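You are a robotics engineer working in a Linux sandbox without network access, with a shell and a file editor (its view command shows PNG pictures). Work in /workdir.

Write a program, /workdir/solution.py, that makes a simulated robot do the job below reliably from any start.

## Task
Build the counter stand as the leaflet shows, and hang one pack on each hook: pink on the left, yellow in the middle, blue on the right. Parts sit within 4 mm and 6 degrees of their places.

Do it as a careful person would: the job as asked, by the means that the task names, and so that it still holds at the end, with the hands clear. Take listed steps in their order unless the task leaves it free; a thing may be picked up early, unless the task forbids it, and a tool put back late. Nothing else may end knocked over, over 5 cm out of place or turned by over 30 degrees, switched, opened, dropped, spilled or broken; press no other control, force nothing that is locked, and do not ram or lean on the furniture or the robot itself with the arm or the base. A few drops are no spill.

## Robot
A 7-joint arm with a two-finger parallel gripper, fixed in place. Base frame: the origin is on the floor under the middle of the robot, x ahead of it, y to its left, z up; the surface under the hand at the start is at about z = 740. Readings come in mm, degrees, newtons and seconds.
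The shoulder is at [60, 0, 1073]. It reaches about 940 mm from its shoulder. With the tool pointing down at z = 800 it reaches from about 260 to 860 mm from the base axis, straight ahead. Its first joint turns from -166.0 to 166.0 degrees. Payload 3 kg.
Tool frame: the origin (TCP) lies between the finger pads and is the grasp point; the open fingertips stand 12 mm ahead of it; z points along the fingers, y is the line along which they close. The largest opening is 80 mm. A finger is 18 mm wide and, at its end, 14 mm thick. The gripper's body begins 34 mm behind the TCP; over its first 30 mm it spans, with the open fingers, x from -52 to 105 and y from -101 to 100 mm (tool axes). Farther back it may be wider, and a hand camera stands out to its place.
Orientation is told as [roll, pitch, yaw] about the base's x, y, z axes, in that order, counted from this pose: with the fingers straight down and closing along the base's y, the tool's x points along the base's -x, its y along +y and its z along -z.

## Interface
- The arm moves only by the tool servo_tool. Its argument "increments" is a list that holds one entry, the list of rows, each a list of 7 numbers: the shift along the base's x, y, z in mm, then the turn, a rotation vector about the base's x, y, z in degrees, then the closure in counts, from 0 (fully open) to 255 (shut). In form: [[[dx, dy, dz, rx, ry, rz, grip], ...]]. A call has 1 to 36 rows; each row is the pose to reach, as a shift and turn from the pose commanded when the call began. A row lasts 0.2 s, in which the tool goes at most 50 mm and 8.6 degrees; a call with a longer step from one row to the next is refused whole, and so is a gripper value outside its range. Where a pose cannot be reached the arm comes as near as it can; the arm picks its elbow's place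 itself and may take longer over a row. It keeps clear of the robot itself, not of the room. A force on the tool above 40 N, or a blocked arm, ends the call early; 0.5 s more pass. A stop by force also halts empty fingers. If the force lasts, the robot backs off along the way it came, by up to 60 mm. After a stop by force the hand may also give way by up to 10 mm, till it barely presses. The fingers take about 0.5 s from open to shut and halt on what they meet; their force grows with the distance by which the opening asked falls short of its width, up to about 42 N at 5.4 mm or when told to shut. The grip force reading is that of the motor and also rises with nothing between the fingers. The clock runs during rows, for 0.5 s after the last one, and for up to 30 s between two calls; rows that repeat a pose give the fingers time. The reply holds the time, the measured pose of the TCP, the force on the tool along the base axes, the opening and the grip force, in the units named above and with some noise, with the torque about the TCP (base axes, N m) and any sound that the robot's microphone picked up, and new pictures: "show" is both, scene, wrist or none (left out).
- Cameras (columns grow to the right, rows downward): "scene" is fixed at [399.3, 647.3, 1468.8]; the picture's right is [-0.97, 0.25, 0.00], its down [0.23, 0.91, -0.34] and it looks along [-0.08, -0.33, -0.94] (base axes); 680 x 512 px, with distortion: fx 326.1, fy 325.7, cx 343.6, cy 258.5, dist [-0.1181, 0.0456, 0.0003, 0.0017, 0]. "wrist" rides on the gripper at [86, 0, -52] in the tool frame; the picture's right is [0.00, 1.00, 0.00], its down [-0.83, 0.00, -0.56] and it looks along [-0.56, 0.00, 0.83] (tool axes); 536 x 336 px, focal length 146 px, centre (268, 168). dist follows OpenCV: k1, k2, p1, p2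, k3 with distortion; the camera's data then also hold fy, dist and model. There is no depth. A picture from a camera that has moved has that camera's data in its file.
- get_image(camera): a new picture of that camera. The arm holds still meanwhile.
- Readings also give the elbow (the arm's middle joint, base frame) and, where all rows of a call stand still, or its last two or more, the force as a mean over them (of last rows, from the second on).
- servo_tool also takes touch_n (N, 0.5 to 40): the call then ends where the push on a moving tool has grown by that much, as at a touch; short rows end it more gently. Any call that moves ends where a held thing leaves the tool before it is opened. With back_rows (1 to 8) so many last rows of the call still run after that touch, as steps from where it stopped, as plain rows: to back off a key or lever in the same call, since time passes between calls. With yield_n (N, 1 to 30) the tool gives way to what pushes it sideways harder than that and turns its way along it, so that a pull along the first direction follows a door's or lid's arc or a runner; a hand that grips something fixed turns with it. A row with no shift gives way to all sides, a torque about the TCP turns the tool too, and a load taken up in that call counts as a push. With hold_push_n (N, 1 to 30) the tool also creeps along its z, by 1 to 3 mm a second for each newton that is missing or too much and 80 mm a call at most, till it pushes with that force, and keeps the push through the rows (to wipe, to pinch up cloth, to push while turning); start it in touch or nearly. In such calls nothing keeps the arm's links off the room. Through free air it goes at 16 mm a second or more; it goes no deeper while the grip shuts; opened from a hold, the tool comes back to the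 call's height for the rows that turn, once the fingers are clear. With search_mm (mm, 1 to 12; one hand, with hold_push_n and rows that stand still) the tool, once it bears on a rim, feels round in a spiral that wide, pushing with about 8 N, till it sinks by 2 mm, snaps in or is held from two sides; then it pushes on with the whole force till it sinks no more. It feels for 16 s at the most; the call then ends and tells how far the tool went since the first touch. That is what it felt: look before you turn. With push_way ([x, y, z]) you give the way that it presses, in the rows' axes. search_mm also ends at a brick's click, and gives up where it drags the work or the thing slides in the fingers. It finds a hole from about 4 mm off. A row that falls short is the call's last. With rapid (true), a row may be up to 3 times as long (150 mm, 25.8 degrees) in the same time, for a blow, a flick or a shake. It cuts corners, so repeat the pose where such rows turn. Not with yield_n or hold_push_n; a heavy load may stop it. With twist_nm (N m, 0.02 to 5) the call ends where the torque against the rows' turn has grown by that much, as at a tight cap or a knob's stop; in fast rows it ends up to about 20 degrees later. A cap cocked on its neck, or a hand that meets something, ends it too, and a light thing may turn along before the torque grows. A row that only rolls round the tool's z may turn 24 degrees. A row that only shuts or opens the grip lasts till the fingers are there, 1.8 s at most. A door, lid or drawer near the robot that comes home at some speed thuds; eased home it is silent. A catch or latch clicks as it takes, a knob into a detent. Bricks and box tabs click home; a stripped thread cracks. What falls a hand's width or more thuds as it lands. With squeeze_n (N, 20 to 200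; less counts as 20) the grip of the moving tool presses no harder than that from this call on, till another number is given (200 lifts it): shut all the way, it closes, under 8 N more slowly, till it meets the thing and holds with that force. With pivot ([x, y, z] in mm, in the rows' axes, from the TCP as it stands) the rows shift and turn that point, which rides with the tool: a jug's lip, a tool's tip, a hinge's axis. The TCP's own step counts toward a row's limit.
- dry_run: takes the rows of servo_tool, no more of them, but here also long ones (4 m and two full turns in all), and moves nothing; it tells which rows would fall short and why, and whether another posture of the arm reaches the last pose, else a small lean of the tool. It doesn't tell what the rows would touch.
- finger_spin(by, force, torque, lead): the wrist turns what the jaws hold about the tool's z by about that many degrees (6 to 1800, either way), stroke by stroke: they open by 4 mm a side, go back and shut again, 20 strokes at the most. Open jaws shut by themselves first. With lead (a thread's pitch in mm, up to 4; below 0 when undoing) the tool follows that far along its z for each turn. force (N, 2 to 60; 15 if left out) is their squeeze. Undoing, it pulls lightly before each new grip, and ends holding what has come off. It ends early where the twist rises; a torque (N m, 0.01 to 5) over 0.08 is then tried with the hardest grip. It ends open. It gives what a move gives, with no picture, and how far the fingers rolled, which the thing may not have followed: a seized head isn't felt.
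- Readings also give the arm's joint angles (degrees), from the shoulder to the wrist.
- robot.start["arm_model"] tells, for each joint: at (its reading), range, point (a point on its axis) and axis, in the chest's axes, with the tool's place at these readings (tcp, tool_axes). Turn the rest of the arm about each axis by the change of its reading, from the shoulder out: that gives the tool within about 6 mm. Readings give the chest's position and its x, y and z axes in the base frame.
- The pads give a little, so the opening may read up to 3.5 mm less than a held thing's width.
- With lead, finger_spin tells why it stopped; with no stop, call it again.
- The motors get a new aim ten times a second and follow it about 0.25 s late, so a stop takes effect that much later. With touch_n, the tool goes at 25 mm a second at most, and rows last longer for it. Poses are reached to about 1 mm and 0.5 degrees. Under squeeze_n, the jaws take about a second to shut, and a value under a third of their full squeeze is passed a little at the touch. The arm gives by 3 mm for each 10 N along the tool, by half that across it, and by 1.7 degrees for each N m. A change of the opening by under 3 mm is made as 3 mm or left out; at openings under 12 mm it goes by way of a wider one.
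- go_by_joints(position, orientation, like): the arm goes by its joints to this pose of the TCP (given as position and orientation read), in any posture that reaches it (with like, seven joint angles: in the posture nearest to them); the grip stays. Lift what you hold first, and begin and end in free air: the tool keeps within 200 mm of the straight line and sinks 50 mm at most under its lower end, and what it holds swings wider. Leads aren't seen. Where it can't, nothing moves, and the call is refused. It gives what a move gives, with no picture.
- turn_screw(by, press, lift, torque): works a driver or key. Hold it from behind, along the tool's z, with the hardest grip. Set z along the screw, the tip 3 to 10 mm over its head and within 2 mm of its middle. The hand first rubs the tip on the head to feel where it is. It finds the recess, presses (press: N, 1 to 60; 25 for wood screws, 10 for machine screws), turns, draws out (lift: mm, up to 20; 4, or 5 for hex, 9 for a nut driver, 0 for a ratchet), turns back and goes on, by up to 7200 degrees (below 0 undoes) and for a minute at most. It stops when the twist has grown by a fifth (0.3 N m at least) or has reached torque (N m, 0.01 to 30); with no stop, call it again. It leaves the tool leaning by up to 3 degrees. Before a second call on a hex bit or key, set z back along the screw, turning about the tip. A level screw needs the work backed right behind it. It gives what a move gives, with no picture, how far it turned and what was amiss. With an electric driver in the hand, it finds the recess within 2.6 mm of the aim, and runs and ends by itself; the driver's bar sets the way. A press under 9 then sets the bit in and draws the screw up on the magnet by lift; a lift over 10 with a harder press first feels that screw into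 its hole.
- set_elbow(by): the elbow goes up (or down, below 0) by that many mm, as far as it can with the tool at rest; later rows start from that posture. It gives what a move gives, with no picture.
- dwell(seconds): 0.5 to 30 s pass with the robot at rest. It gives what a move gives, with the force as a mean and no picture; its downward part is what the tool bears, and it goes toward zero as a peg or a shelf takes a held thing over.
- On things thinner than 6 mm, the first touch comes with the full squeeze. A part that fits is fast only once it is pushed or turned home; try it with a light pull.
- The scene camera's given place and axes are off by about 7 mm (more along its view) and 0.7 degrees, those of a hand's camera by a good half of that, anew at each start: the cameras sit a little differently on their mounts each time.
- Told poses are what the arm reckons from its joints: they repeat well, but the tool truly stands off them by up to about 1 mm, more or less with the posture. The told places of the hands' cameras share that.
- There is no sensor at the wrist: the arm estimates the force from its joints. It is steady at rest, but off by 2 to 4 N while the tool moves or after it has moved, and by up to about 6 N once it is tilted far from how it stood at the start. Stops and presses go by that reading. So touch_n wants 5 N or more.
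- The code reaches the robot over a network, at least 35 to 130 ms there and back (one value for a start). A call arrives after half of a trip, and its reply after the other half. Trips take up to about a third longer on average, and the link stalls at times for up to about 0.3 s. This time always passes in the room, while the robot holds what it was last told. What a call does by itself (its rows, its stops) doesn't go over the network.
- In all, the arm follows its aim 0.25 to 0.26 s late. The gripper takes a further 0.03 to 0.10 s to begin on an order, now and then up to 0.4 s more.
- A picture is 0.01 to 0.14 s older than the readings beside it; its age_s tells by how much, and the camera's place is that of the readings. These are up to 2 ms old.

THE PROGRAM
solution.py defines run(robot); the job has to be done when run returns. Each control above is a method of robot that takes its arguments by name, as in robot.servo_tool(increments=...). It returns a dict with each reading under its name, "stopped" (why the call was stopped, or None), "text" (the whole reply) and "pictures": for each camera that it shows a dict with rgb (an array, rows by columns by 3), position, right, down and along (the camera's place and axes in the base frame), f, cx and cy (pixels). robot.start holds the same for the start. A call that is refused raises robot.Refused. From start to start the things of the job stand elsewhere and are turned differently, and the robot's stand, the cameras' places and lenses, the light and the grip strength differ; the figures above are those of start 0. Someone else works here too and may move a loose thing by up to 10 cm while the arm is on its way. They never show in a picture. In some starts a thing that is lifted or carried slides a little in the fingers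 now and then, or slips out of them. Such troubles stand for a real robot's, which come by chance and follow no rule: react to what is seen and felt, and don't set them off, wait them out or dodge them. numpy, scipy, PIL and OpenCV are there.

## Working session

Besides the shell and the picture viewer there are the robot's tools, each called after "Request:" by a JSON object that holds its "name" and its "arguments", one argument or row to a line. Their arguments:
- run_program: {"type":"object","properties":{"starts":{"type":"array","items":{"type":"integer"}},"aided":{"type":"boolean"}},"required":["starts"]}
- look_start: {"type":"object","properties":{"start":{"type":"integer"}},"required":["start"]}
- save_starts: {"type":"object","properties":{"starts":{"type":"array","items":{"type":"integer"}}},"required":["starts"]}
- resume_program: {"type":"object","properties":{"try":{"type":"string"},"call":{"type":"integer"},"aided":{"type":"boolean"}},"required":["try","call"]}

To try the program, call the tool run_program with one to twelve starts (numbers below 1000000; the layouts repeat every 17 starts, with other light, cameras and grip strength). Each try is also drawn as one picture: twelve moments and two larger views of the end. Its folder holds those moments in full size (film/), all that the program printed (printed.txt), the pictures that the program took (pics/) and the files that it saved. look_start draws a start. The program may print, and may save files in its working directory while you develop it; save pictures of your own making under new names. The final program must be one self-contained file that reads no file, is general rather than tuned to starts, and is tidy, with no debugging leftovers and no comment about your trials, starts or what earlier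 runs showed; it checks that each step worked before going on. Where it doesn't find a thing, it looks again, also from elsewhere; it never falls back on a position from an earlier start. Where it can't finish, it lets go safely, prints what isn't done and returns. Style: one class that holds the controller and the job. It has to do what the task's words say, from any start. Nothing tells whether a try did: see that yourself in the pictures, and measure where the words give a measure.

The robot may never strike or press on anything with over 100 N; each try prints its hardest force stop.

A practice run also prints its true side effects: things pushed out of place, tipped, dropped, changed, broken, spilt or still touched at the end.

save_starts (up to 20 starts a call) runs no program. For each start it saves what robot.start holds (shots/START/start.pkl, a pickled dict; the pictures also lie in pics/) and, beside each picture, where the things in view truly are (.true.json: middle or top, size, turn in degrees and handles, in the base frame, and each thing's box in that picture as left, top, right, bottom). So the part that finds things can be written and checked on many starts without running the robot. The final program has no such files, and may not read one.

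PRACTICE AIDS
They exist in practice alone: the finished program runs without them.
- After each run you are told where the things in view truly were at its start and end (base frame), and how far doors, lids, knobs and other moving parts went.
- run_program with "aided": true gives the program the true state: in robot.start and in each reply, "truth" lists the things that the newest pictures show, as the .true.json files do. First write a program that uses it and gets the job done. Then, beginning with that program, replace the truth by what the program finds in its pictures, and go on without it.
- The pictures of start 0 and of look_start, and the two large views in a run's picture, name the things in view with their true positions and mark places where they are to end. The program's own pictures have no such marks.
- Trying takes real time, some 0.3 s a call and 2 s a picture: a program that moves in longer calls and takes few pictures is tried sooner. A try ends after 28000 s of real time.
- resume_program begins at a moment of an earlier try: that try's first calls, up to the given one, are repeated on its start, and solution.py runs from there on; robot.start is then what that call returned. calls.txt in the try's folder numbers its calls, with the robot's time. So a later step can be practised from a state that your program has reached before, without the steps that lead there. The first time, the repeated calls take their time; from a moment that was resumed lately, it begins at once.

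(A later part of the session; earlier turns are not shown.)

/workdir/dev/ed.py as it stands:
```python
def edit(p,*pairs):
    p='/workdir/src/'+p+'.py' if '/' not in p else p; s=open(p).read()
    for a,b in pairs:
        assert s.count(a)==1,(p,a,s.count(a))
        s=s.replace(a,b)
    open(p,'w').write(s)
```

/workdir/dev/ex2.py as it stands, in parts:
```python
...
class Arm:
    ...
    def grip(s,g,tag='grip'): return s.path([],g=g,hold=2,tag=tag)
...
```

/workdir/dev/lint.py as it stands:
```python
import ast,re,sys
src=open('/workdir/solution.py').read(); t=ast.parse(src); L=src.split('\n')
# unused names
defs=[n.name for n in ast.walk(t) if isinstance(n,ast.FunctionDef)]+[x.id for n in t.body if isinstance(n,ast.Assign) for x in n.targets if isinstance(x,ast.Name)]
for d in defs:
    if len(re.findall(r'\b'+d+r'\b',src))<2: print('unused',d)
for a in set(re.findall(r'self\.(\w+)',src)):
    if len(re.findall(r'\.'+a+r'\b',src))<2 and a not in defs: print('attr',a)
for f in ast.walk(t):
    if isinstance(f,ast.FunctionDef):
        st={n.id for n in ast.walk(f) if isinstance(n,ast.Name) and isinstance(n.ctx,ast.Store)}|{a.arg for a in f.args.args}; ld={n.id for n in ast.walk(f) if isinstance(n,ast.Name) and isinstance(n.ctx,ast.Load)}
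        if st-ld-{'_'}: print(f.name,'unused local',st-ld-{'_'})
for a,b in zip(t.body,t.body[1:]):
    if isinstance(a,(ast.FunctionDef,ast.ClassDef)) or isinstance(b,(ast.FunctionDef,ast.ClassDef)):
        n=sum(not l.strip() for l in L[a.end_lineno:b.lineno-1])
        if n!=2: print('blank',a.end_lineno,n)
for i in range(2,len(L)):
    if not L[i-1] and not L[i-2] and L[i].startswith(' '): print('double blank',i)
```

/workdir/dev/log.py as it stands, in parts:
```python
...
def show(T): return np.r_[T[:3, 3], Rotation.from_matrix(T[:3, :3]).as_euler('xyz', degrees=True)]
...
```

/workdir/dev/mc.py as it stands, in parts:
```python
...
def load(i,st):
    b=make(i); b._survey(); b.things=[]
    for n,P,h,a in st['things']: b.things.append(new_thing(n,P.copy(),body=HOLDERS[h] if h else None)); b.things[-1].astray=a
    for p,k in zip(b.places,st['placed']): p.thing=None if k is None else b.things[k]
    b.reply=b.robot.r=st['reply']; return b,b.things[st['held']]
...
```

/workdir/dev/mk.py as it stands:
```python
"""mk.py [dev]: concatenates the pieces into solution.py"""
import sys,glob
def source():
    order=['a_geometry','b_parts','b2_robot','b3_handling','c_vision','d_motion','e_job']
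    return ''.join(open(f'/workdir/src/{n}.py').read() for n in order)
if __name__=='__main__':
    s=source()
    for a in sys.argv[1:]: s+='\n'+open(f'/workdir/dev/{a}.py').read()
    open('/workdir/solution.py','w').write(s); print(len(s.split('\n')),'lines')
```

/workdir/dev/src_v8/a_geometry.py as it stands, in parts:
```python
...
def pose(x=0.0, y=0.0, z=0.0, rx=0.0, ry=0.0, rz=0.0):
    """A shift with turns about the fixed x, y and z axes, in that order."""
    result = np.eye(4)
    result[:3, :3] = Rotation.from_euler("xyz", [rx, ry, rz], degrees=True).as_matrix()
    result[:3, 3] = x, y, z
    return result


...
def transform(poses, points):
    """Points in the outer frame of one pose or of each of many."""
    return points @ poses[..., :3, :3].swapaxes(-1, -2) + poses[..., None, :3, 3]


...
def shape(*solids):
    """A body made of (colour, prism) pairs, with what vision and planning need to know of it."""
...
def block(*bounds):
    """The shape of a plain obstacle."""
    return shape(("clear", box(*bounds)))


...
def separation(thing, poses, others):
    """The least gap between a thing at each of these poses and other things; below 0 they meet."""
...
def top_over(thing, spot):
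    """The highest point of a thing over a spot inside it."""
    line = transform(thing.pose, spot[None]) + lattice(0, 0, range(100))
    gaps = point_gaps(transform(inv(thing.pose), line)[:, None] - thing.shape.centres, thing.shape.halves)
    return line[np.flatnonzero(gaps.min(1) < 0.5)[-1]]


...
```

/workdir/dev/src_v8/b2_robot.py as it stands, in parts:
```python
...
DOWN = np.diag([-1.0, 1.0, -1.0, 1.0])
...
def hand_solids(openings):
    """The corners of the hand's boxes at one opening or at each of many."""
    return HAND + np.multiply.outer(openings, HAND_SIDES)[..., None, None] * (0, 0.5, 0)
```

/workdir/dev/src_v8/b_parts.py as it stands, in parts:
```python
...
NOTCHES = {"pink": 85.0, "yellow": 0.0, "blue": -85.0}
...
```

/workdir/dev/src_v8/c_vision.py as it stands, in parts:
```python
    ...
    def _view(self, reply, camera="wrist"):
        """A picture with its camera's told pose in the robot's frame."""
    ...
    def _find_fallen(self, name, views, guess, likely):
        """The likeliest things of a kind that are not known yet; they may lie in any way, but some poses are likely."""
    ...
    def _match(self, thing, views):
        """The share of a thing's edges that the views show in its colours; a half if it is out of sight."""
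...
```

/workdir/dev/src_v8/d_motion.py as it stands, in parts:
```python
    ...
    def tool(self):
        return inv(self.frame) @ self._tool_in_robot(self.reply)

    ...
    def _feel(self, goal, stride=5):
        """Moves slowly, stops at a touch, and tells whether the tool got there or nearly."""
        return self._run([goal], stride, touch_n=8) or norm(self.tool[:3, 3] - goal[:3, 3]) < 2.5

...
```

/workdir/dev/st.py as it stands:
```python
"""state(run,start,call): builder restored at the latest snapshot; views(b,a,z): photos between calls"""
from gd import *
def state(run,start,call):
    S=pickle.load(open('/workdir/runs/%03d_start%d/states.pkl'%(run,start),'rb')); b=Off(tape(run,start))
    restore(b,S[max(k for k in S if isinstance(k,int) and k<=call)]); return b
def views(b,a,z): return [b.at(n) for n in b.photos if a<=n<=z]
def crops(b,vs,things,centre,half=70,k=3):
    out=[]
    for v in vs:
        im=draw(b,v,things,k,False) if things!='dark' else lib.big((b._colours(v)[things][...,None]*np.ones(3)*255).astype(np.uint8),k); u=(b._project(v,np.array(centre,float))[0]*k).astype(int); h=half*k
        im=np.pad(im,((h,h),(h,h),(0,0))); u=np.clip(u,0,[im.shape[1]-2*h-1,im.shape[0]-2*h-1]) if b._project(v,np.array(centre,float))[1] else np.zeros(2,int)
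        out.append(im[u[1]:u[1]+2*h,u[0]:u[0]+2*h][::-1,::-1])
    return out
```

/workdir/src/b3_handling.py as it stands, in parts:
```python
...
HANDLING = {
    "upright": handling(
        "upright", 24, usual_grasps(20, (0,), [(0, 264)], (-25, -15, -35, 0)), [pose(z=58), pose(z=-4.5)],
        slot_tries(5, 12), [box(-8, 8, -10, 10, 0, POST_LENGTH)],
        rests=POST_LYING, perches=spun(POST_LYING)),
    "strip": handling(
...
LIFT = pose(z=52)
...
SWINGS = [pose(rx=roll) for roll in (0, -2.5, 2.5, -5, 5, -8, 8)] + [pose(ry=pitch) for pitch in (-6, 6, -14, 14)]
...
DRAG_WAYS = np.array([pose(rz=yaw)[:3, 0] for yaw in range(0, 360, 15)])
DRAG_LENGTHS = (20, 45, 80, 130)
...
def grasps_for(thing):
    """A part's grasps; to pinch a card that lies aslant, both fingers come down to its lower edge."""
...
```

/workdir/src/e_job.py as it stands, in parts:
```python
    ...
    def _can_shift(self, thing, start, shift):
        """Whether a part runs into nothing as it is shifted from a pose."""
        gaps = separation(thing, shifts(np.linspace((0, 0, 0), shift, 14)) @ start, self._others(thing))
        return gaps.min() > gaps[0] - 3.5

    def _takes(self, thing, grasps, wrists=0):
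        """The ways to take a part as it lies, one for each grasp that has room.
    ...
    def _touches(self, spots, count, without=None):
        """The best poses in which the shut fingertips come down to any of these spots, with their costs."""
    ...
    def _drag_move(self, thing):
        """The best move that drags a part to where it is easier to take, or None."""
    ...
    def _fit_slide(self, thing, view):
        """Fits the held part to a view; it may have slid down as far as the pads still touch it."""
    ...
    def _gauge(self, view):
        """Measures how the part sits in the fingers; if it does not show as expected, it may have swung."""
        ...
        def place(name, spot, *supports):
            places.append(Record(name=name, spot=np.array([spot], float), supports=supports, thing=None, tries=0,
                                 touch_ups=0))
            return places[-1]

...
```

```bash
cd /workdir/dev; cat resume.py; echo ------; cat gd.py | head -40; echo -----; cat off.py | head -50; echo ----; cat replay.py | head -40; grep -n 'def _match' -A32 ../src/c_vision.py;  grep -n 'def _agreement' -A22 ../src/c_vision.py
```

```text
# ---- development: goes on from the state of an earlier try
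def resumed(robot, run, call):
    T = pickle.load(open(f'/workdir/runs/{run}/tape.pkl', 'rb')); S = pickle.load(open(f'/workdir/runs/{run}/states.pkl', 'rb'))
    st = S[max(k for k in S if isinstance(k, int) and k <= call + 1)]
    tape = Tape(robot); tape.states = {}; tape.events = []; now = robot.start; tape.start = T[0][2]; tape.tape = [T[0]]
    b = Builder(tape); tape.b = b
    b.reply = now if 'position' in now else next(r for n, k, r in T[call::-1] if 'position' in r)
    for k in ('frame', 'eye', 'mount', 'white', 'table_tint', 'hand_rim', 'opening', 'grip', 'held_width'): setattr(b, k, st[k])
    b.room = st['room'].astype(float); b.snags = list(st['snags'])
    for name, P, sure, astray, holder in st['things']:
        th = new_thing(name, P.copy(), body=HOLDERS[holder] if holder else None); th.sure, th.astray = sure, astray; b.things.append(th)
    for p, i in zip(b.places, st['placed']): p.thing = None if i is None else b.things[i]
    return tape, b
def run(robot):
    tape, b = resumed(robot, RUN, CALL); t = time.time()
    try: play(b)
    except Exception:
        note(traceback.format_exc()); print(traceback.format_exc()[-300:])
    note('real %.0f cpu %.0f' % (time.time() - t, time.process_time())); print(LOG[-1], 'calls', len(tape.tape), *tape.events[:8])
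    open('log.txt', 'w').write('\n'.join(LOG) + '\n'); pickle.dump(tape.tape, open('tape.pkl', 'wb')); pickle.dump(tape.states, open('states.pkl', 'wb'))
------
"""data set of first gauges: (builder, view, thing, nominal grip, true slide)"""
from off import *
def nums(s): return [float(x) for x in re.findall(r'-?\d+\.?\d*',s)]
def restore(b,st):
    for k in ('frame','eye','mount','white','table_tint','hand_rim','opening','grip','held_width'): setattr(b,k,st[k])
    b._map_table(st['room']>0); b.things=[]; b.snags=list(st['snags'])
    for name,P,sure,astray,holder in st['things']:
        th=new_thing(name,P.copy(),body=HOLDERS[holder] if holder else None); th.sure,th.astray=sure,astray; b.things.append(th)
    for p,i in zip(b.places,st['placed']): p.thing=None if i is None else b.things[i]
    b.held=None if st['held'] is None else b.things[st['held']]
def samples(run,start):
    d='/workdir/runs/%03d_start%d/'%(run,start); t=tape(run,start); S=pickle.load(open(d+'states.pkl','rb')); L=open(d+'log.txt').read().split('\n')
    n=0; cur=None
    for i,l in enumerate(L):
        m=re.match(r'  #(\d+)',l)
        if m: n=int(m.group(1))
        if l.startswith('TAKE'): cur=dict(name=l.split()[1],fit=None,close=None,key=max(k for k in S if isinstance(k,int) and k<=n+1) if n>30 else min(k for k in S if isinstance(k,int)),astray='astray' in l,w=float(l.split(' w ')[1].split()[0]))
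        elif cur and l.startswith('    fit') and cur['fit'] is None: cur['fit']=pose(*nums(l[l.index('['):l.index(']')]))
        elif cur and m and cur['close'] is None and t[n][0]=='servo_tool' and t[n][1]['increments'][0][-1][6]==255: cur['close']=n
        elif cur and l.startswith('MISHAP'): cur=None
        elif cur and l.startswith('    gauge'):
            b=Off(t); restore(b,S[cur['key']]); b.reply=t[cur['close']][2]; T=b.tool
            G=inv(T)@cur['fit']; yaxis=G[:3,:3].T[:,1]; k=np.abs(yaxis).argmax(); a=G[:3,k]*np.sign(yaxis[k])
            G=from_twist(np.r_[0,0,0,np.degrees(np.cross(a,(0,1,0)))])@G
            th=min((x for x in b.things if x.name==cur['name']),key=lambda x:norm(middle_of(x)[:3,3]-(cur['fit']@shifts(x.shape.middle))[:3,3]))
            c0=np.zeros(3) if k==0 or cur['name']!='x' else 0
            G[1,3]-=transform(G,np.array([[0,0,th.shape.middle[2]]]))[0,1]
            slide=None; tr0=t[cur['close']][2].get('truth')
            if tr0 and cur['name'] not in('strip','header'):
                c=(b.frame@cur['fit']@shifts(th.shape.middle))[:3,3]; p0=min((x['centre'] for x in tr0),key=lambda p:norm(p-c)); R0=b._tool_in_robot(b.reply)
            v=b.at(n); b.held_width=cur['w']; b.held=th; b.grip=G; th.pose=b.tool@G
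            if tr0 and cur['name'] not in('strip','header'):
                e=transform(b._tool_in_robot(b.reply)@inv(R0),np.array([p0]))[0]; p1=min((x['centre'] for x in t[n][2]['truth']),key=lambda p:norm(p-e)); slide=e[2]-p1[2]
            if not cur['astray']: yield b,v,th,slide,n
            cur=None
if __name__=='__main__':
    out=[]
    for a in sys.argv[1:]:
        run,start=map(int,a.split(':'))
        for b,v,th,slide,n in samples(run,start):
-----
"""offline survey from a tape's photos"""
from replay import *
import re
class Off(StandBuilder):
    def __init__(s,t):
        s.t=t; super().__init__(Replay(t)); s.photos=[n for n,c in enumerate(t) if c[0]=='get_image' and 'wrist' in c[2]['pictures']]
    def at(s,n):
        s.reply=next(s.t[k][2] for k in range(n,-1,-1) if 'position' in s.t[k][2]); return s._view(unpack(s.t[n][2]))
    def _photo(s,camera='wrist'): return s._view(s.robot.start,camera)
    def _look_from(s,goals):
        out=[]
        for g in goals:
            for n in s.photos[:12]:
                s.reply=next(s.t[k][2] for k in range(n,-1,-1) if 'position' in s.t[k][2])
                if norm(s.tool[:3,3]-g[:3,3])<30: out.append(s.at(n)); break
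        s.seen=getattr(s,'seen',[])+out
        return out
def surveyed(run,start,fresh=False):
    import os
    b=Off(tape(run,start)); f=f'/tmp/sv_{run}_{start}.pkl'
    if os.path.exists(f) and not fresh:
        b.__dict__.update(pickle.load(open(f,'rb')))
        for th in b.things:
            if th.name in KINDS: th.kind=KINDS[th.name]; th.shape=th.kind.shape
    else:
        b._survey(); pickle.dump({k:v for k,v in b.__dict__.items() if k in('frame','eye','mount','white','table_tint','hand_rim','room','things','seen')},open(f,'wb'))
    return b
if __name__=='__main__':
    ims=[]
    for a in sys.argv[1:]:
        run,start=map(int,a.split(':')); t=time.time(); b=surveyed(run,start,True)
        print(start,show(b.frame)[2:],'base %.2f %.2f'%(b.things[0].score,b._match(b.things[0],b.seen[:4])),' '.join('%s%.2f/%.2f%s'%(t.name[:2],t.score,b._match(t,b.seen[:4]),'' if t.sure else '?') for t in b.things[1:] if t.name!='holder'),'%.0fs'%(time.time()-t))
----
"""Replays a tape offline: replies are given in order; stops when the calls differ in kind."""
import sys,time,pickle,glob; sys.path.insert(0,'/workdir/dev')
from mk import source
import lib
exec(source())
np.set_printoptions(precision=1,suppress=True,linewidth=190)
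def show(T): return np.r_[T[:3,3],Rotation.from_matrix(T[:3,:3]).as_euler('xyz',degrees=True)]
class End(Exception): pass
def unpack(r):
    r=dict(r)
    if r.get('pictures'): r['pictures']={c:dict(p,rgb=cv2.imdecode(np.frombuffer(p['rgb'],np.uint8),1)) for c,p in r['pictures'].items()}
    return r
def tape(run,start): return pickle.load(open(glob.glob(f'/workdir/runs/{run:03d}_start{start}/tape.pkl')[0],'rb'))
class Replay:
    Refused=KeyError
    def __init__(s,t,stop=10**9): s.t,s.n,s.stop=t,0,stop; s.start=unpack(t[0][2])
    def __getattr__(s,name):
        def call(**k):
            if s.n+1>=min(len(s.t),s.stop+1) or s.t[s.n+1][0]!=name: raise End(s.n)
            s.n+=1; return unpack(s.t[s.n][2])
        return call
def upto(run,start,stop,cls=None):
    r=Replay(tape(run,start),stop); b=(cls or StandBuilder)(r)
    try: b.build()
    except End as e: pass
    return b
def view_at(b,n):
    """the wrist view of call n, in b's frame"""
    t=b.robot.t; keep=b.reply
    b.reply=next(t[k][2] for k in range(n,-1,-1) if 'position' in t[k][2])
    v=b._view(unpack(t[n][2])); b.reply=keep; return v
def draw(b,v,things=None,k=2,flip=True):
    im=np.ascontiguousarray(lib.big(lib.bright(v.rgb),k))
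    things=b.things if things is None else things
    for th in things:
        idx,px,nr=b._outline(th,v)
        for p in px: cv2.circle(im,tuple(np.round((p+0.5)*k-0.5).astype(int).tolist()),1,(255,0,0) if th.name not in('bar','pink') else (0,0,255),-1)
    return np.ascontiguousarray(im[::-1,::-1]) if flip and v.on_hand else im
347:    def _match(self, thing, views):
348-        """The share of a thing's edges that the views show in its colours; a half if it is out of sight."""
349-        hits = {colour: [0.5] * 6 for colour in thing.shape.colours}
350-        for view in views:
351-            index, pixels, normals = self._outline(thing, view)
352-            if len(index):
353-                offsets, strengths = self._edges(view, pixels, normals, 1.5)
354-                spots, met = tuple(np.round(pixels[:, ::-1]).astype(int).T), (np.abs(offsets) < 0.9) & (strengths > 0)
355-                for colour in hits:
356-                    own = cv2.dilate(self._colours(view)[colour], np.ones((5, 5), np.uint8))[spots]
357-                    hits[colour].extend((own * met)[thing.shape.shades[index] == colour])
358-        return np.mean([np.mean(values) for values in hits.values()])
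359-
360-    def _agreement(self, thing, view, way):
361-        """How clearly a view shows those of a thing's edges that tell how far it lies along a way."""
362-        index, pixels, normals = self._outline(thing, view)
363-        if not len(index):
364-            return 0
365-        flow = self._project(view, transform(thing.pose, thing.shape.points[index]) + way)[0] - pixels
366-        weights = np.minimum(np.abs((flow * normals).sum(1)), 1.5)
367-        weights[thing.shape.shades[index] == "clear"] *= 0.3
368-        offsets, strengths = self._edges(view, pixels, normals, 2.5)
369-        return np.average(np.minimum(strengths / 60, 1) * np.exp(-(offsets / 1.3) ** 2), weights=weights + 1e-9)
370-
371-    def _fit(self, thing, views, pivot, spread, reaches=(3, 2, 1.5, 1.5), calibrate=False):
372-        """Moves a thing's pose onto the edges in the views.
373-
374-        The spread says how far the thing may be off in the pivot's frame.  To calibrate is to
375-        correct the place of the hand's camera along with it.
376-        """
377-        start, eye, state = inv(pivot) @ thing.pose, self.eye, np.zeros(12)
378-        stiffness = np.r_[spread, [8, 8, 8, 1, 1, 1] if calibrate else np.full(6, 1e-3)] ** -2.0
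379-        for reach in reaches:
360:    def _agreement(self, thing, view, way):
361-        """How clearly a view shows those of a thing's edges that tell how far it lies along a way."""
362-        index, pixels, normals = self._outline(thing, view)
363-        if not len(index):
364-            return 0
365-        flow = self._project(view, transform(thing.pose, thing.shape.points[index]) + way)[0] - pixels
366-        weights = np.minimum(np.abs((flow * normals).sum(1)), 1.5)
367-        weights[thing.shape.shades[index] == "clear"] *= 0.3
368-        offsets, strengths = self._edges(view, pixels, normals, 2.5)
369-        return np.average(np.minimum(strengths / 60, 1) * np.exp(-(offsets / 1.3) ** 2), weights=weights + 1e-9)
370-
371-    def _fit(self, thing, views, pivot, spread, reaches=(3, 2, 1.5, 1.5), calibrate=False):
372-        """Moves a thing's pose onto the edges in the views.
373-
374-        The spread says how far the thing may be off in the pivot's frame.  To calibrate is to
375-        correct the place of the hand's camera along with it.
376-        """
377-        start, eye, state = inv(pivot) @ thing.pose, self.eye, np.zeros(12)
378-        stiffness = np.r_[spread, [8, 8, 8, 1, 1, 1] if calibrate else np.full(6, 1e-3)] ** -2.0
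379-        for reach in reaches:
380-            rows, misses, weights = [], [], []
381-            for view in views:
382-                index, pixels, normals = self._outline(thing, view)
```

Request:
{"name": "run_program", "arguments": {
  "starts": [1003,1009]
}}

```text
start 1003: the program ran to its end; ended at 697 s after 323 calls; force stops 0; side effects: none; picture: runs/035_start1003/film.png
truly, at the start (base frame, mm): stand upright middle [707.0, 282.0, 890.0], turned -45.0 degrees; stand upright middle [764.0, 226.0, 890.0], turned -45.0 degrees; notched bar middle [270.0, 531.0, 759.0], turned 45.0 degrees; display hook middle [622.0, 233.0, 781.0], turned -45.0 degrees; hair clip pack middle [581.0, 58.0, 794.0], turned -45.0 degrees; display hook middle [650.0, 204.0, 781.0], turned -45.0 degrees; hair band pack middle [638.0, 1.0, 794.0], turned -45.0 degrees; display hook middle [678.0, 176.0, 781.0], turned -45.0 degrees; hair pin pack middle [525.0, 114.0, 794.0], turned -45.0 degrees; notched bar middle [234.0, 566.0, 759.0], turned 45.0 degrees; display hook middle [707.0, 148.0, 781.0], turned -45.0 degrees; hair clip pack middle [679.0, 42.0, 794.0], turned -45.0 degrees; display hook middle [735.0, 119.0, 781.0], turned -45.0 degrees; hair band pack middle [566.0, 155.0, 794.0], turned -45.0 degrees; display hook middle [763.0, 91.0, 781.0], turned -45.0 degrees; hair pin pack middle [622.0, 99.0, 794.0], turned -45.0 degrees
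truly, at the end (base frame, mm): stand upright middle [384.0, 511.0, 896.0], turned -45.0 degrees; stand upright middle [582.0, 313.0, 896.0], turned -45.0 degrees; notched bar middle [479.0, 409.0, 858.0], turned -45.0 degrees; display hook middle [459.0, 387.0, 984.0], turned -45.0 degrees; hair clip pack middle [396.0, 444.0, 930.0], turned -45.0 degrees; display hook middle [459.0, 390.0, 862.0], turned -45.0 degrees; hair band pack middle [455.0, 383.0, 930.0], turned -45.0 degrees; display hook middle [519.0, 329.0, 862.0], turned -45.0 degrees; hair pin pack middle [517.0, 323.0, 930.0], turned -45.0 degrees; notched bar middle [479.0, 406.0, 980.0], turned -45.0 degrees; display hook middle [399.0, 450.0, 862.0], turned -45.0 degrees; hair clip pack middle [395.0, 446.0, 808.0], turned -45.0 degrees; display hook middle [399.0, 447.0, 984.0], turned -45.0 degrees; hair band pack middle [455.0, 386.0, 808.0], turned -45.0 degrees; display hook middle [520.0, 326.0, 984.0], turned -45.0 degrees; hair pin pack middle [515.0, 324.0, 808.0], turned -45.0 degrees
The stand is built and the packs hang on their hooks.
real 514 cpu 60 calls 324

start 1009: the program ran to its end; ended at 999 s after 460 calls; force stops 0; side effects: none; picture: runs/035_start1009/film.png
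truly, at the start (base frame, mm): stand upright middle [742.0, 177.0, 890.0], turned -45.0 degrees; stand upright middle [799.0, 120.0, 890.0], turned -45.0 degrees; notched bar middle [292.0, 436.0, 759.0], turned 44.0 degrees; display hook middle [657.0, 127.0, 781.0], turned -45.0 degrees; hair clip pack middle [617.0, -48.0, 794.0], turned -45.0 degrees; display hook middle [685.0, 98.0, 781.0], turned -45.0 degrees; hair band pack middle [673.0, -105.0, 794.0], turned -45.0 degrees; display hook middle [714.0, 70.0, 781.0], turned -45.0 degrees; hair pin pack middle [560.0, 8.0, 794.0], turned -45.0 degrees; notched bar middle [178.0, 674.0, 751.0], turned -138.0 degrees; display hook middle [742.0, 42.0, 781.0], turned -45.0 degrees; hair clip pack middle [714.0, -64.0, 794.0], turned -45.0 degrees; display hook middle [770.0, 14.0, 781.0], turned -45.0 degrees; hair band pack middle [601.0, 50.0, 794.0], turned -45.0 degrees; display hook middle [798.0, -15.0, 781.0], turned -45.0 degrees; hair pin pack middle [658.0, -7.0, 794.0], turned -45.0 degrees
truly, at the end (base frame, mm): stand upright middle [419.0, 405.0, 896.0], turned -45.0 degrees; stand upright middle [617.0, 207.0, 896.0], turned -45.0 degrees; notched bar middle [513.0, 302.0, 980.0], turned -45.0 degrees; display hook middle [494.0, 282.0, 984.0], turned -45.0 degrees; hair clip pack middle [428.0, 339.0, 930.0], turned -45.0 degrees; display hook middle [433.0, 343.0, 984.0], turned -45.0 degrees; hair band pack middle [490.0, 278.0, 930.0], turned -45.0 degrees; display hook middle [555.0, 223.0, 862.0], turned -45.0 degrees; hair pin pack middle [550.0, 218.0, 930.0], turned -45.0 degrees; notched bar middle [514.0, 303.0, 858.0], turned 135.0 degrees; display hook middle [435.0, 343.0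, 862.0], turned -45.0 degrees; hair clip pack middle [430.0, 340.0, 808.0], turned -45.0 degrees; display hook middle [495.0, 283.0, 862.0], turned -45.0 degrees; hair band pack middle [492.0, 280.0, 808.0], turned -45.0 degrees; display hook middle [553.0, 222.0, 984.0], turned -45.0 degrees; hair pin pack middle [551.0, 219.0, 808.0], turned -45.0 degrees
The stand is built and the packs hang on their hooks.
real 670 cpu 87 calls 461
```

```bash
cd /workdir/dev; sed -n '/^TAKE header/,$p' ../runs/035_start1003/log.txt | cut -c1-170 | head -24; grep SURVEY ../runs/035_start1003/log.txt; grep -h 'gauge header' ../runs/03*/log.txt | awk '{print $3}' | sort -n | tr '\n' ' '; grep -n 'def _view' -A26 ../src/c_vision.py; grep -n '"header"' ../src/b_parts.py; grep -n 'HEADER_TAB\|SLOT_FLOOR' ../src/b_parts.py
```

```text
TAKE header [-74.3 385.8   4.8  -0.1  -0.3  89.8] tool [-74.4 385.6  60.8  -0.3   0.1 179.8] w 3.0 roll 0 cost 0.3  
  #302 654s move [-115.5  336.7  279.9   -1.9   -0.9  159.9] F [-1.3, -1.5, -0.9] op 19.8 q3 44 q4 116 q6 55
  #303 656s move [-74.8 385.7 112.7  -0.4   0.2 179.9] F [-3.0, 0.4, 0.6] op 19.8 q3 35 q4 105 q6 46
  #304 657s set_elbow [-74.8 385.5 113.   -0.5   0.2 179.8] F [-2.7, 1.5, -0.8] op 19.8 q3 14 q4 106 q6 41 out of reach, approached as far as the arm can: row 1
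  #305 photo
    fit header 0.87 [-74.3 386.2   4.4  -0.1  -0.1  89.9] moved [ 0.   0.4 -0.4 -0.2  0.   0.1] 
  #306 659s feel [-73.9 386.1 100.3   0.1   0.3 179.8] F [-1.9, 0.8, 0.3] op 19.8 q3 13 q4 105 q6 41
  #307 662s feel [ -74.4  386.4   60.7   -0.2   -0.1 -179.8] F [-1.6, 0.8, -1.6] op 19.8 q3 13 q4 104 q6 37
  #308 664s move [ -74.4  386.3   60.7   -0.1   -0.1 -180. ] F [-0.7, 0.1, -1.6] op 2.6 q3 13 q4 104 q6 37
  #309 667s feel [ -74.1  386.6  112.6   -0.2   -0.1 -179.8] F [-0.3, -0.5, -1.6] op 2.6 q3 15 q4 105 q6 42
PUT header [ -3.8  -0.2 270.2   0.    0.    0. ]
  #310 676s move [-111.    -0.3  376.3    2.7   -0.    89.8] F [-2.1, -0.3, -1.1] op 2.6 q3 -14 q4 123 q6 70
  #311 677s move [ -1.1  -0.5 376.2   2.3  -0.6  89.8] F [0.1, -0.8, -1.1] op 2.6 q3 -14 q4 100 q6 73
  #312 photo
    gauge header 0.55 slide [-0.  -0.4 -0.1] [-0.2  0.5 -0. ]  
  #313 679s feel [ -1.5   0.6 376.5   2.3  -0.6  90.3] F [0.9, -0.5, -0.8] op 2.6 q3 -14 q4 101 q6 73
  #314 682s feel [ -1.9  -0.7 323.5   2.2  -0.3  89.8] F [-1.7, 1.2, 3.0] op 2.6 q3 -14 q4 106 q6 66
  #315 683s move [ -1.9  -0.4 322.5   2.2  -0.3  89.8] F [-1.6, 1.8, 0.3] op 20.5 q3 -14 q4 106 q6 66
  #316 686s feel [ -0.8  -0.8 374.1   2.2  -0.3  89.8] F [-1.9, -2.2, -1.3] op 20.5 q3 -13 q4 101 q6 73
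  #317 photo
    fit header 0.51 [ -3.5   0.  269.9  -0.   -0.7  -0.2] moved [ 0.4  0.2 -0.3 -0.  -0.7 -0.2] 
  #318 690s move [-109.3  200.2  290.6    0.4  -14.1    0.1] F [-0.5, 1.0, -0.8] op 20.5 q3 -1 q4 137 q6 37
  #319 photo
  #320 694s move [-120.3   59.8  359.7   -0.2  -22.2  -60.1] F [-1.3, 0.5, -0.7] op 20.5 q3 3 q4 134 q6 57
SURVEY frame [488.9 417.8 740.   -0.   -0.   45.2] eye [-5.  -1.8 -7.1  0.1 -0.2  0.1]
0.24 0.31 0.36 0.46 0.47 0.47 0.47 0.48 0.51 0.52 0.53 0.55 0.57 0.61 0.64 0.70 0.72 0.72 0.74 0.77 0.78 0.78 0.80 0.81 0.82 0.83 0.84 0.85 0.86 0.88 0.89 0.90 0.90 0.91 0.91 0.92 0.94 0.95 3:    def _view(self, reply, camera="wrist"):
4-        """A picture with its camera's told pose in the robot's frame."""
5-        picture = reply["pictures"][camera]
6-        told = np.eye(4)
7-        axes = np.column_stack([picture[name] for name in ("right", "down", "along")])
8-        told[:3, :3] = Rotation.from_matrix(axes).as_matrix()
9-        told[:3, 3] = picture["position"]
10-        tool = self._tool_in_robot(self.reply)
11-        if camera == "wrist":
12-            self.mount = inv(tool) @ told if self.mount is None else self.mount
13-            told = tool @ self.mount
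14-        view = Record(rgb=np.asarray(picture["rgb"]), told=told, on_hand=camera == "wrist", colours=None,
15-                      focal=np.array([picture["f"], picture.get("fy", picture["f"])]),
16-                      centre=np.array([picture["cx"], picture["cy"]]) - 0.5, dist=picture.get("dist"),
17-                      tool=tool, opening=self.reply["opening"])
18-        self._aim(view)
19-        return view
20-
21-    def _aim(self, view):
22-        """Sets a view's pose in the stand's frame and blanks what the hand covers in it."""
23-        view.pose = inv(self.frame) @ view.told @ (self.eye if view.on_hand else np.eye(4))
24-        view.blank = np.zeros(view.rgb.shape[:2], np.uint8)
25-        if view.on_hand:
26-            tool = inv(self.frame) @ view.tool
27-            for corners in hand_solids(view.opening)[:7]:
28-                self._paint(view.blank, view, transform(tool, corners))
29-            view.blank = cv2.dilate(view.blank, np.ones((self.hand_rim, self.hand_rim), np.uint8))
117:    "header": Record(
131:          "header": lattice(0, (-149, -142, -135, 135, 142, 149), (2, 4))}
8:SLOT_FLOOR = 264.3
19:HEADER_TAB = 8.0
34:    solids = [("white", box(-8, 8, -10, 10, 0, SLOT_FLOOR))]
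35:    solids += [("white", wall(8 * s, 2 * s, SLOT_FLOOR, POST_LENGTH, 2.9, 1, -10, 10)) for s in SIDES]
67:    tab = [(-128, HEADER_TAB), (-128, 4), (-124, 0), (124, 0), (128, 4), (128, HEADER_TAB)]
68:    return shape(("purple", box(-1.5, 1.5, -154, 154, HEADER_TAB, 68)), ("purple", prism(tab, 0, -1.5, 1.5)))
```

```bash
cd /workdir/dev; ./py <<'E'
import re,glob,numpy as np,collections
D=collections.defaultdict(list)
for f in sorted(glob.glob('/workdir/runs/03*/log.txt')):
    L=open(f).read().split('\n'); name=None; feels=[]
    for l in L:
        if l.startswith('PUT'): name=l.split()[1]; feels=[]; g=False
        elif name and l.startswith('MISHAP'): name=None
        elif name and l.startswith('    gauge'): g=True; feels=[]
        elif name and g and ' feel ' in l: feels.append(l)
        elif name and g and ' move ' in l and feels:
            F=lambda x:eval(re.search(r'F (\[.*?\])',x).group(1))[2]
            op=lambda x:float(re.search(r'op (\S+)',x).group(1))
            if op(l)>op(feels[-1])+3:
                z=lambda x:float(re.search(r'\[(.*?)\]',x).group(1).split()[2])
                D[name].append(('stopped' in feels[-1],F(feels[-1])-F(feels[0]),z(l)-z(feels[-1]))); name=None
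for n,v in D.items():
    v=np.array(v); a=v[v[:,0]==0]
    print(n,len(v),'no stop',len(a),'dFz pct',np.percentile(a[:,1],[0,10,50,90,100]) if len(a) else '', 'sink on opening',np.percentile(v[:,2],[0,50,100]))
E
sed -n 26,70p ../src/b_parts.py
```

```text
upright 64 no stop 32 dFz pct [4.2  4.83 6.4  7.1  7.4 ] sink on opening [-0.1  0.   0.1]
strip 32 no stop 8 dFz pct [0.3  0.51 2.65 3.84 4.4 ] sink on opening [-1.2  0.   0.1]
bar 64 no stop 4 dFz pct [6.4  6.73 7.7  8.32 8.5 ] sink on opening [-0.1  0.   0.1]
hook 192 no stop 47 dFz pct [3.5  5.32 6.4  7.9  8.7 ] sink on opening [-2.8  0.   0.2]
blue 64 no stop 64 dFz pct [-1.9  -1.    0.4   1.77  2.8 ] sink on opening [-0.9  0.   0.3]
pink 65 no stop 65 dFz pct [-1.6  -0.8   0.5   1.86  3.8 ] sink on opening [-1.1  0.   1.4]
yellow 64 no stop 64 dFz pct [-2.3  -1.47  0.2   1.7   3.1 ] sink on opening [-1.1  0.   0.4]
header 33 no stop 19 dFz pct [2.8  3.78 5.   7.02 7.3 ] sink on opening [-1.9  0.   0.2]
        solids.append(("dark", box(CHANNEL_X - 2, CHANNEL_X + 2, 121.8 * s, 124.7 * s, 12.6, 24.2)))
        for y in (POST_Y, -POST_Y):
            solids.append(("white", wall(12.2 * s, 8.2 * s, 12.6, 47.2, 1.5, 1, y - 14.2, y + 14.2)))
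            solids.append(("white", wall(y + 14.2 * s, y + 10.2 * s, 12.6, 47.2, 1.5, 0, -8.2, 8.2)))
    return shape(*solids)


def upright_shape():
    solids = [("white", box(-8, 8, -10, 10, 0, SLOT_FLOOR))]
    solids += [("white", wall(8 * s, 2 * s, SLOT_FLOOR, POST_LENGTH, 2.9, 1, -10, 10)) for s in SIDES]
    for z in CRADLE_FLOORS:
        solids.append(("dark", box(-20.5, -8, -10, 10, z - 7, z)))
        solids.append(("dark", wall(-20.5, -16.5, z, z + 16.5, 1.6, 1, -10, 10)))
    return shape(*solids)


def bar_shape():
    profile = [(-4, 0), (4, 0), (4, 14.8), (2.6, NOTCH_FLOOR), (-2.6, NOTCH_FLOOR), (-4, 14.8)]
    solids = [prism(profile, 1, -150.7, 150.7)]
    for s in SIDES:
        solids.append(box(-7.9, 7.9, 150.7 * s, 157 * s, 0, BAR_HEIGHT))
        solids.append(wall(150.7 * s, 94.5 * s, 1, BAR_HEIGHT, 1.9, 0, -4, 4))
        land = [(9.5, 1), (75.5, 1), (75.5, 19), (73.6, BAR_HEIGHT), (11.4, BAR_HEIGHT), (9.5, 19)]
        solids.append(prism(np.array(land) * (s, 1), 0, -4, 4))
    return shape(*[("orange", solid) for solid in solids])


def hook_shape():
    tip = [(-54.1, ARM_TOP), (-54.1, ARM_TOP - 2.9), (-60.8, -12.4), (-60.8, -11.4)]
    solids = [box(-7.7, 7.4, -8.7, 8.7, 0, 18.8), box(-7.7, -4.1, -8.7, 8.7, -17.5, 0),
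              box(4.1, 7.4, -8.7, 8.7, -10.7, 0), box(-54.1, -7.7, -4.1, 4.1, ARM_TOP - 2.9, ARM_TOP),
              prism(tip, 1, -4.1, 4.1)]
    return shape(*[("dark", solid) for solid in solids])


def pack_shape(colour):
    spans = [(-32, 32, 0, HOLE[0]), (-32, -10, *HOLE), (10, 32, *HOLE), (-32, 32, HOLE[1], 91)]
    return shape(*[(colour, box(-1.1, 1.1, *span)) for span in spans], ("clear", box(-7, 7, -25, 25, 13, 55)))


def header_shape():
    tab = [(-128, HEADER_TAB), (-128, 4), (-124, 0), (124, 0), (128, 4), (128, HEADER_TAB)]
    return shape(("purple", box(-1.5, 1.5, -154, 154, HEADER_TAB, 68)), ("purple", prism(tab, 0, -1.5, 1.5)))
```

```bash
cd /workdir/dev; cat > h1003.py <<'E'
from st import *
import os, json
def pics(run):
    d='/workdir/runs/%s/'%run
    fs=sorted(f for f in os.listdir(d+'pics') if f.endswith('wrist.png'))[1:]
    calls=[int(l.split()[0]) for l in open(d+'calls.txt') if 'get_image' in l][1:]
    return {c:d+'pics/'+f for c,f in zip(calls,fs)}
P=pics('034_start1003')
def fresh():
    b=state(35,1003,301); b.at(305); return b
def view(b,c,opening=20):
    j=json.load(open(P[c][:-3]+'json')); told=np.eye(4); told[:3,:3]=Rotation.from_matrix(np.column_stack([j[k] for k in('right','down','along')])).as_matrix(); told[:3,3]=j['position']
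    T=told@inv(b.mount)@DOWN
    b.reply=dict(b.reply,position=T[:3,3].tolist(),orientation=Rotation.from_matrix(T[:3,:3]).as_euler('xyz',degrees=True).tolist(),opening=opening)
    return b._view(dict(pictures=dict(wrist=dict(j,rgb=cv2.imread(P[c])[...,::-1].copy()))))
E
./py <<'E'
from h1003 import *
b=fresh(); h=next(t for t in b.things if t.name=='header'); b.held=h; b.held_width=3
G=inv(HANDLING['header'].usual[0].pose)
for c in (376,380):
    v=view(b,c,2.6); tool=b.tool; print(c,show(tool@DOWN))
    g=min((inv(u.pose) for u in HANDLING['header'].usual if u.cost==0),key=lambda g:abs(show(tool@g)[5]))
    b.hand=Record(pose=tool, shape=shape(*[("clear", s) for s in hand_solids(3.2)[:7]]))
    for sw in SWINGS:
        h.pose=tool@sw@g; b._fit_slide(h,v); print('  ',show(sw)[3:5],'%.2f'%b._match(h,[v]),show(inv(tool)@h.pose@inv(g)))
b.held=None; b.hand=None
for cs in ((387,389,391),(393,395,398,401),(449,451,453),(455,457,460,462)):
    vs=[view(b,c) for c in cs]; h.sure=False
    f=b._find_fallen('header',vs,pose(0,0,5),[]); print(cs,[(round(t.score,2),show(t.pose)) for t in f[:2]])
E
```

```text
376 [ -1.9   0.8 374.7   2.4  -0.3  89.8]
   [0. 0.] 0.51 [-0.  -0.3 -0.  -0.1  0.4  0. ]
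   [-2.5  0. ] 0.63 [-0.   0.3 -1.  -3.1  0.7 -0.1]
   [2.5 0. ] 0.42 [ 0.1 -0.5  0.9  2.1  1.4 -0.2]
   [-5.  0.] 0.71 [-0.   0.6 -1.  -4.9  0.6 -0. ]
   [5. 0.] 0.45 [ 0.  -1.   1.1  4.4 -0.2  0.1]
   [-8.  0.] 0.72 [-0.   1.2 -1.3 -8.4  0.9 -0. ]
   [8. 0.] 0.27 [ 0.4  0.  14.   8.6  1.4 -0.1]
   [ 0. -6.] 0.50 [ 0.  -0.1 -0.   0.  -5.2  0.2]
   [0. 6.] 0.47 [-0.  -0.2  1.  -0.1  4.7 -0.2]
   [  0. -14.] 0.45 [ -0.1   0.   28.   -0.6 -14.3   0.4]
   [ 0. 14.] 0.50 [ 0.2 -0.2 19.1 -0.1 14.1 -0.1]
380 [ -1.7   1.  373.6  -5.7  -1.   89.9]
   [0. 0.] 0.41 [-0.  -0.3 -0.1 -0.1  0.6 -0. ]
   [-2.5  0. ] 0.51 [ 0.   0.4 -0.1 -3.   0.7 -0.1]
   [2.5 0. ] 0.37 [-0.  -0.8 -0.9  2.3  0.9 -0.1]
   [-5.  0.] 0.65 [-0.   0.6 -1.  -4.9  0.4 -0. ]
   [5. 0.] 0.38 [-0.  -1.   0.1  4.1 -0.6  0.2]
   [-8.  0.] 0.41 [ 0.8  0.4 26.1 -8.7  0.6 -0. ]
   [8. 0.] 0.18 [-0.   0.9 -0.1  8.2 -0.7  0.1]
   [ 0. -6.] 0.32 [ 0.  -0.2 -1.   0.  -5.   0.2]
   [0. 6.] 0.36 [ 0.  -0.2 -0.  -0.4  5.5 -0.5]
   [  0. -14.] 0.19 [  0.2   0.1  29.1  -0.6 -14.4   0.4]
   [ 0. 14.] 0.20 [-0.   0.1 -0.   0.2 13.9 -0.3]
(387, 389, 391) [(np.float64(0.69), array([ 73. ,  29. ,  10.9,  -0.2, -73.3, -15.8])), (np.float64(0.44), array([ 21.4,  62.1,  80.8, 173.9,   0.9, -18.4]))]
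(393, 395, 398, 401) [(np.float64(0.93), array([  74.4,   31.6,    9.9,   20.3,   79.8, -175.5])), (np.float64(0.49), array([  58.7,   38.2,   70.6, -177. ,   -3.1,  164.4]))]
(449, 451, 453) [(np.float64(0.88), array([  71.7,   50.7,   16. , -177.6,   88.8,  -13.8])), (np.float64(0.63), array([ 73.7,  49.1,   2.1,  -1.6, -40.6, -14.4]))]
(455, 457, 460, 462) [(np.float64(0.89), array([ 71.6,  50.4,  16.3, 175. ,  88.8, -21.1])), (np.float64(0.52), array([  75.8,   -1.6,   55.6, -141.9,   69.7,    7. ]))]
```

```bash
cd /workdir/dev; ./py <<'E'
from ed import edit
edit('e_job',('''    def _fit_slide(self, thing, view):
''','''    def _between_pads(self, thing, poses, edge):
        """Whether a part, at each of these poses, lies between the pads behind an edge across the tool's z."""
        pads = Record(pose=self.tool, shape=block(-11, 11, -self.held_width / 2, self.held_width / 2, -8, edge))
        return separation(thing, poses, [pads]) < 0

    def _fit_slide(self, thing, view):
'''),
('''        pads = Record(pose=tool, shape=block(-11, 11, -self.held_width / 2, self.held_width / 2, -8, 14))
        touched = separation(thing, starts, [pads]) < 0
''','''        touched = self._between_pads(thing, starts, 14)
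'''),
('''        """Measures how the part sits in the fingers; if it does not show as expected, it may have swung."""
        thing, tool, best = self.held, self.tool, -1
''','''        """Measures how the part sits in the fingers; if it does not show as expected, it may have swung.

        It can swing towards a finger only while the very ends of the pads hold it.
        """
        thing, tool, best = self.held, self.tool, -1
'''),
('''        for thing.pose in tool @ SWINGS @ self.grip:
            self._fit_slide(thing, view)
''','''        for thing.pose, sideways in zip(tool @ SWINGS @ self.grip, SWINGS[:, 2, 1]):
            self._fit_slide(thing, view)
            if sideways and self._between_pads(thing, thing.pose[None], 6)[0]:
                continue
'''),
('''    def _enter(self, path, height):
        """Feels along the way into a place; tells whether the part got freely below a height, or else backs out."""
        idle = np.array(self.reply["ft_force"][:2])
        for done, step in enumerate(path):
            arrived, last = self._feel(step), done == len(path) - 1
            if norm(self.reply["ft_force"][:2] - idle) > JAMMING or not (arrived or last):
                break
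            if last and self.held.pose[2, 3] < height:
                return True
''','''    def _borne(self, push):
        """Whether something bears the held part: it pushes back, or it stops a small step down."""
        return self.reply["stopped"] or push > BEARING or not self._feel(pose(z=-9) @ self.tool, 1.5)

    def _enter(self, path, height):
        """Feels along the way into a place; tells whether the part came to rest below a height, or else backs out."""
        forces = []
        for done, step in enumerate(path):
            arrived, last = self._feel(step), done == len(path) - 1
            forces.append(self.reply["ft_force"])
            push = np.subtract(forces[-1], forces[0])
            if norm(push[:2]) > JAMMING or not (arrived or last):
                break
            if last and self.held.pose[2, 3] < height and (self.held.name in NOTCHES or self._borne(push[2])):
                return True
'''))
edit('b3_handling',('''# The sideways force at which a part counts as jammed on its way into a place.
JAMMING = 10.0
''','''# The sideways force at which a part counts as jammed on its way into a place, and the upward one of a seat.
JAMMING = 10.0
BEARING = 3.0
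'''),
('''SWINGS = [pose(rx=roll) for roll in (0, -2.5, 2.5, -5, 5, -8, 8)] + [pose(ry=pitch) for pitch in (-6, 6, -14, 14)]
''','''SWINGS = np.array([*(pose(rx=roll) for roll in (0, -2.5, 2.5, -5, 5, -8, 8)),
                   *(pose(ry=pitch) for pitch in (-6, 6, -14, 14))])
'''))
E
./py <<'E'
from h1003 import *
b=fresh(); h=next(t for t in b.things if t.name=='header'); b.held=h; b.held_width=3
for c in (376,380):
    v=view(b,c,2.6); tool=b.tool
    g=min((inv(u.pose) for u in HANDLING['header'].usual if u.cost==0),key=lambda g:abs(show(tool@g)[5]))
    b.grip=g; b._gauge(v); print(c,show(b.grip@inv(g)))
b.held=None; b.hand=None
print([(t.name,show(t.pose)) for t in b.things if t.name=='leaflet'], show(b.frame))
for p in ((74.4,31.6,9.9,20.3,79.8,-175.5),(71.6,50.4,16.3,175,88.8,-21.1)):
    h.pose=pose(*p); h.astray=h.sure=True; t=time.time()
    print('corners',transform(h.pose,np.array([[0,-154,8],[0,154,8],[0,154,68],[0,-154,68]])).round())
    print('takes',len(b._takes(h,grasps_for(h))),'can lift',b._can_shift(h,h.pose,LIFT[:3,3]))
    d=b._drag_move(h); print(d and (show(d.tool@DOWN),d.shift,d.run_up,d.strain,d.cost),time.time()-t)
    tops=np.array([top_over(h,s) for s in HANDLING['header'].spots]); print(tops)
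    pr,ef=b._touches(tops,16,h); print(len(pr),[show(x@DOWN).round().tolist() for x in pr[:6]],ef)
    print('shiftable',[(int(np.degrees(np.arctan2(w[1],w[0]))),[L for L in DRAG_LENGTHS if b._can_shift(h,h.pose,w*L)]) for w in DRAG_WAYS])
E
```

```text
376 [-0.  -0.3 -0.  -0.1  0.4  0. ]
380 [-0.  -0.3 -0.1 -0.1  0.6 -0. ]
[('leaflet', array([111.9, 312. ,   2.3,  -0.9,  30.1,  -2.4]))] [488.9 417.8 740.   -0.   -0.   45.2]
corners [[ 108.  182.    2.]
 [  26. -114.   21.]
 [ -31.  -98.   31.]
 [  51.  198.   12.]]
takes 0 can lift True
None 4.9960527420043945
[[ 42.2  40.9  17.5]
 [ 48.9  64.9  16. ]
 [ 35.5  16.9  19.1]
 [ 54.2  84.2  14.8]
 [ 30.2  -2.4  20.3]
 [ 58.2  98.6  13.9]
 [ 26.2 -16.8  21.2]
 [ 71.5 146.7  10.8]
 [ 12.8 -64.9  24.3]]
0 [] []
shiftable [(0, []), (15, []), (29, [20]), (45, [20]), (59, [20]), (75, [20, 45]), (89, [20, 45]), (105, [20]), (119, [20]), (135, [20]), (150, []), (165, []), (180, []), (-165, []), (-149, []), (-135, [20]), (-120, []), (-105, []), (-90, []), (-75, [20]), (-59, [20]), (-45, [20]), (-30, [20]), (-15, [])]
corners [[107. 201.  16.]
 [ 21. -95.  16.]
 [-36. -79.  15.]
 [ 49. 217.  15.]]
takes 0 can lift True
None 0.8715813159942627
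[[ 38.9  59.8  17.6]
 [ 45.9  83.8  17.5]
 [ 32.   35.8  17.6]
 [ 51.4 103.1  17.5]
 [ 26.5  16.6  17.7]
 [ 55.6 117.5  17.5]
 [ 22.3   2.2  17.7]
 [ 69.4 165.5  17.4]
 [  8.4 -45.9  17.8]]
0 [] []
shiftable [(0, []), (15, []), (29, []), (45, []), (59, []), (75, [20]), (89, [20, 45]), (105, [20]), (119, []), (135, []), (150, []), (165, []), (180, []), (-165, []), (-149, []), (-135, [20]), (-120, [20]), (-105, [20]), (-90, [20]), (-75, [20]), (-59, []), (-45, []), (-30, []), (-15, [])]
```

```bash
cd /workdir/dev; grep -n 'def top_over' -A12 ../src/*.py; grep -n 'def leaflet_shape' -A10 ../src/b_parts.py; ./py <<'E'
from h1003 import *
b=fresh(); h=next(t for t in b.things if t.name=='header'); view(b,462)
lf=next(t for t in b.things if t.name=='leaflet'); c=transform(lf.pose,lf.shape.corners.reshape(-1,3)); print(c.min(0),c.max(0))
h.pose=pose(71.6,50.4,16.3,175,88.8,-21.1); h.astray=h.sure=True
print('   y:',*['%3d'%y for y in range(-240,241,40)])
for x in (20,40,60,80,100,130,160,200,240):
    print('x %3d'%x,*['%3d'%len(b._touches(np.array([[x,y,17.]]),99,h)[0]) for y in range(-240,241,40)])
for x,y in ((80,40),(100,0),(80,100),(60,40),(130,0)):
    pr,ef=b._touches(np.array([[x,y,17.]]),6,h); print(x,y,[show(p@DOWN)[3:].round().astype(int).tolist() for p in pr],ef)
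print('takes')
for x in (90,120,150,190,230):
    r=[]
    for y in (-120,-60,0,50):
        h.pose=pose(x+34,y,1.5,0,-90,0); t=b._takes(h,grasps_for(h)); r.append('%d/%.0f'%(len(t),min([m.cost for m in t],default=99)))
    print(x,r)
E
```

```text
../src/a_geometry.py:222:def top_over(thing, spot):
../src/a_geometry.py-223-    """The highest point of a thing over a spot inside it."""
../src/a_geometry.py-224-    line = transform(thing.pose, spot[None]) + lattice(0, 0, range(100))
../src/a_geometry.py-225-    gaps = point_gaps(transform(inv(thing.pose), line)[:, None] - thing.shape.centres, thing.shape.halves)
../src/a_geometry.py-226-    return line[np.flatnonzero(gaps.min(1) < 0.5)[-1]]
../src/a_geometry.py-227-
../src/a_geometry.py-228-
../src/a_geometry.py-229-def middle_of(thing):
../src/a_geometry.py-230-    return thing.pose @ shifts(thing.shape.middle)
../src/a_geometry.py-231-
../src/a_geometry.py-232-
../src/a_geometry.py-233-def grounded(thing):
../src/a_geometry.py-234-    """A thing's pose when it is shifted, without a turn, onto the table at the origin."""
[103.8  95.6  -1.1] [269.3 526.9 263.6]
   y: -240 -200 -160 -120 -80 -40   0  40  80 120 160 200 240
x  20   3   2   0   0   0   0   0   0   0   0   0   8  21
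x  40   0   0   0   0   0   0   0   0   0   0   1   4  20
x  60   0   1   0   0   0   0   0   0   0   0   0   2  12
x  80   0   0   0   1   0   1   1   2   0   0   0   0   6
x 100   1   0   4   2   5   5   3   1   0   0   0   0   2
x 130   2   0   2   7   7   8   7   6   3   0   0   0   0
x 160   2   1  14   3   5   8   8   4   1   0   0   0   0
x 200   1   1   1   4   4   4   3   2   1   0   0   0   0
x 240   0   0   0   1   0   1   2   3   0   0   0   0   0
80 40 [[0, 45, -60], [0, 30, -60]] [3.  4.2]
100 0 [[0, 30, -60], [0, -15, 150], [0, 15, -30]] [1.1 3.5 3.5]
80 100 [] []
60 40 [] []
130 0 [[0, -15, 120], [0, 15, -60], [0, 30, -90], [0, -15, 90], [0, 15, -90], [0, -15, 150]] [0.3 0.3 1.8 4.9 5.  5.8]
takes
90 ['0/99', '0/99', '0/99', '0/99']
120 ['0/99', '0/99', '0/99', '0/99']
150 ['0/99', '0/99', '0/99', '0/99']
190 ['0/99', '0/99', '0/99', '0/99']
230 ['0/99', '0/99', '0/99', '0/99']
```

```bash
cd /workdir/dev; ./py <<'E'
from ed import edit
edit('e_job',('''it pushes back, or it stops a small step down."""
        return self.reply["stopped"] or push > BEARING or not self._feel(pose(z=-9) @ self.tool, 1.5)''','''it pushes back, or it stops the part on a way further down."""
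        return self.reply["stopped"] or push > BEARING or not self._feel(pose(z=-30) @ self.tool, 2)'''))
E
python3 mk.py; python3 lint.py; awk 'length>120' ../solution.py; cp ../solution.py clean_v2.py
cat > missed.py <<'E'
# first try of the header and of the bar deliberately misses
HANDLING['header'].tries.insert(0, (16, 0, 0, 13))
HANDLING['hook'].tries.insert(0, (-20, 0, 0, 3.5))
E
python3 mk.py log missed
```

```text
2030 lines
unused run
unused __init__
2129 lines
```

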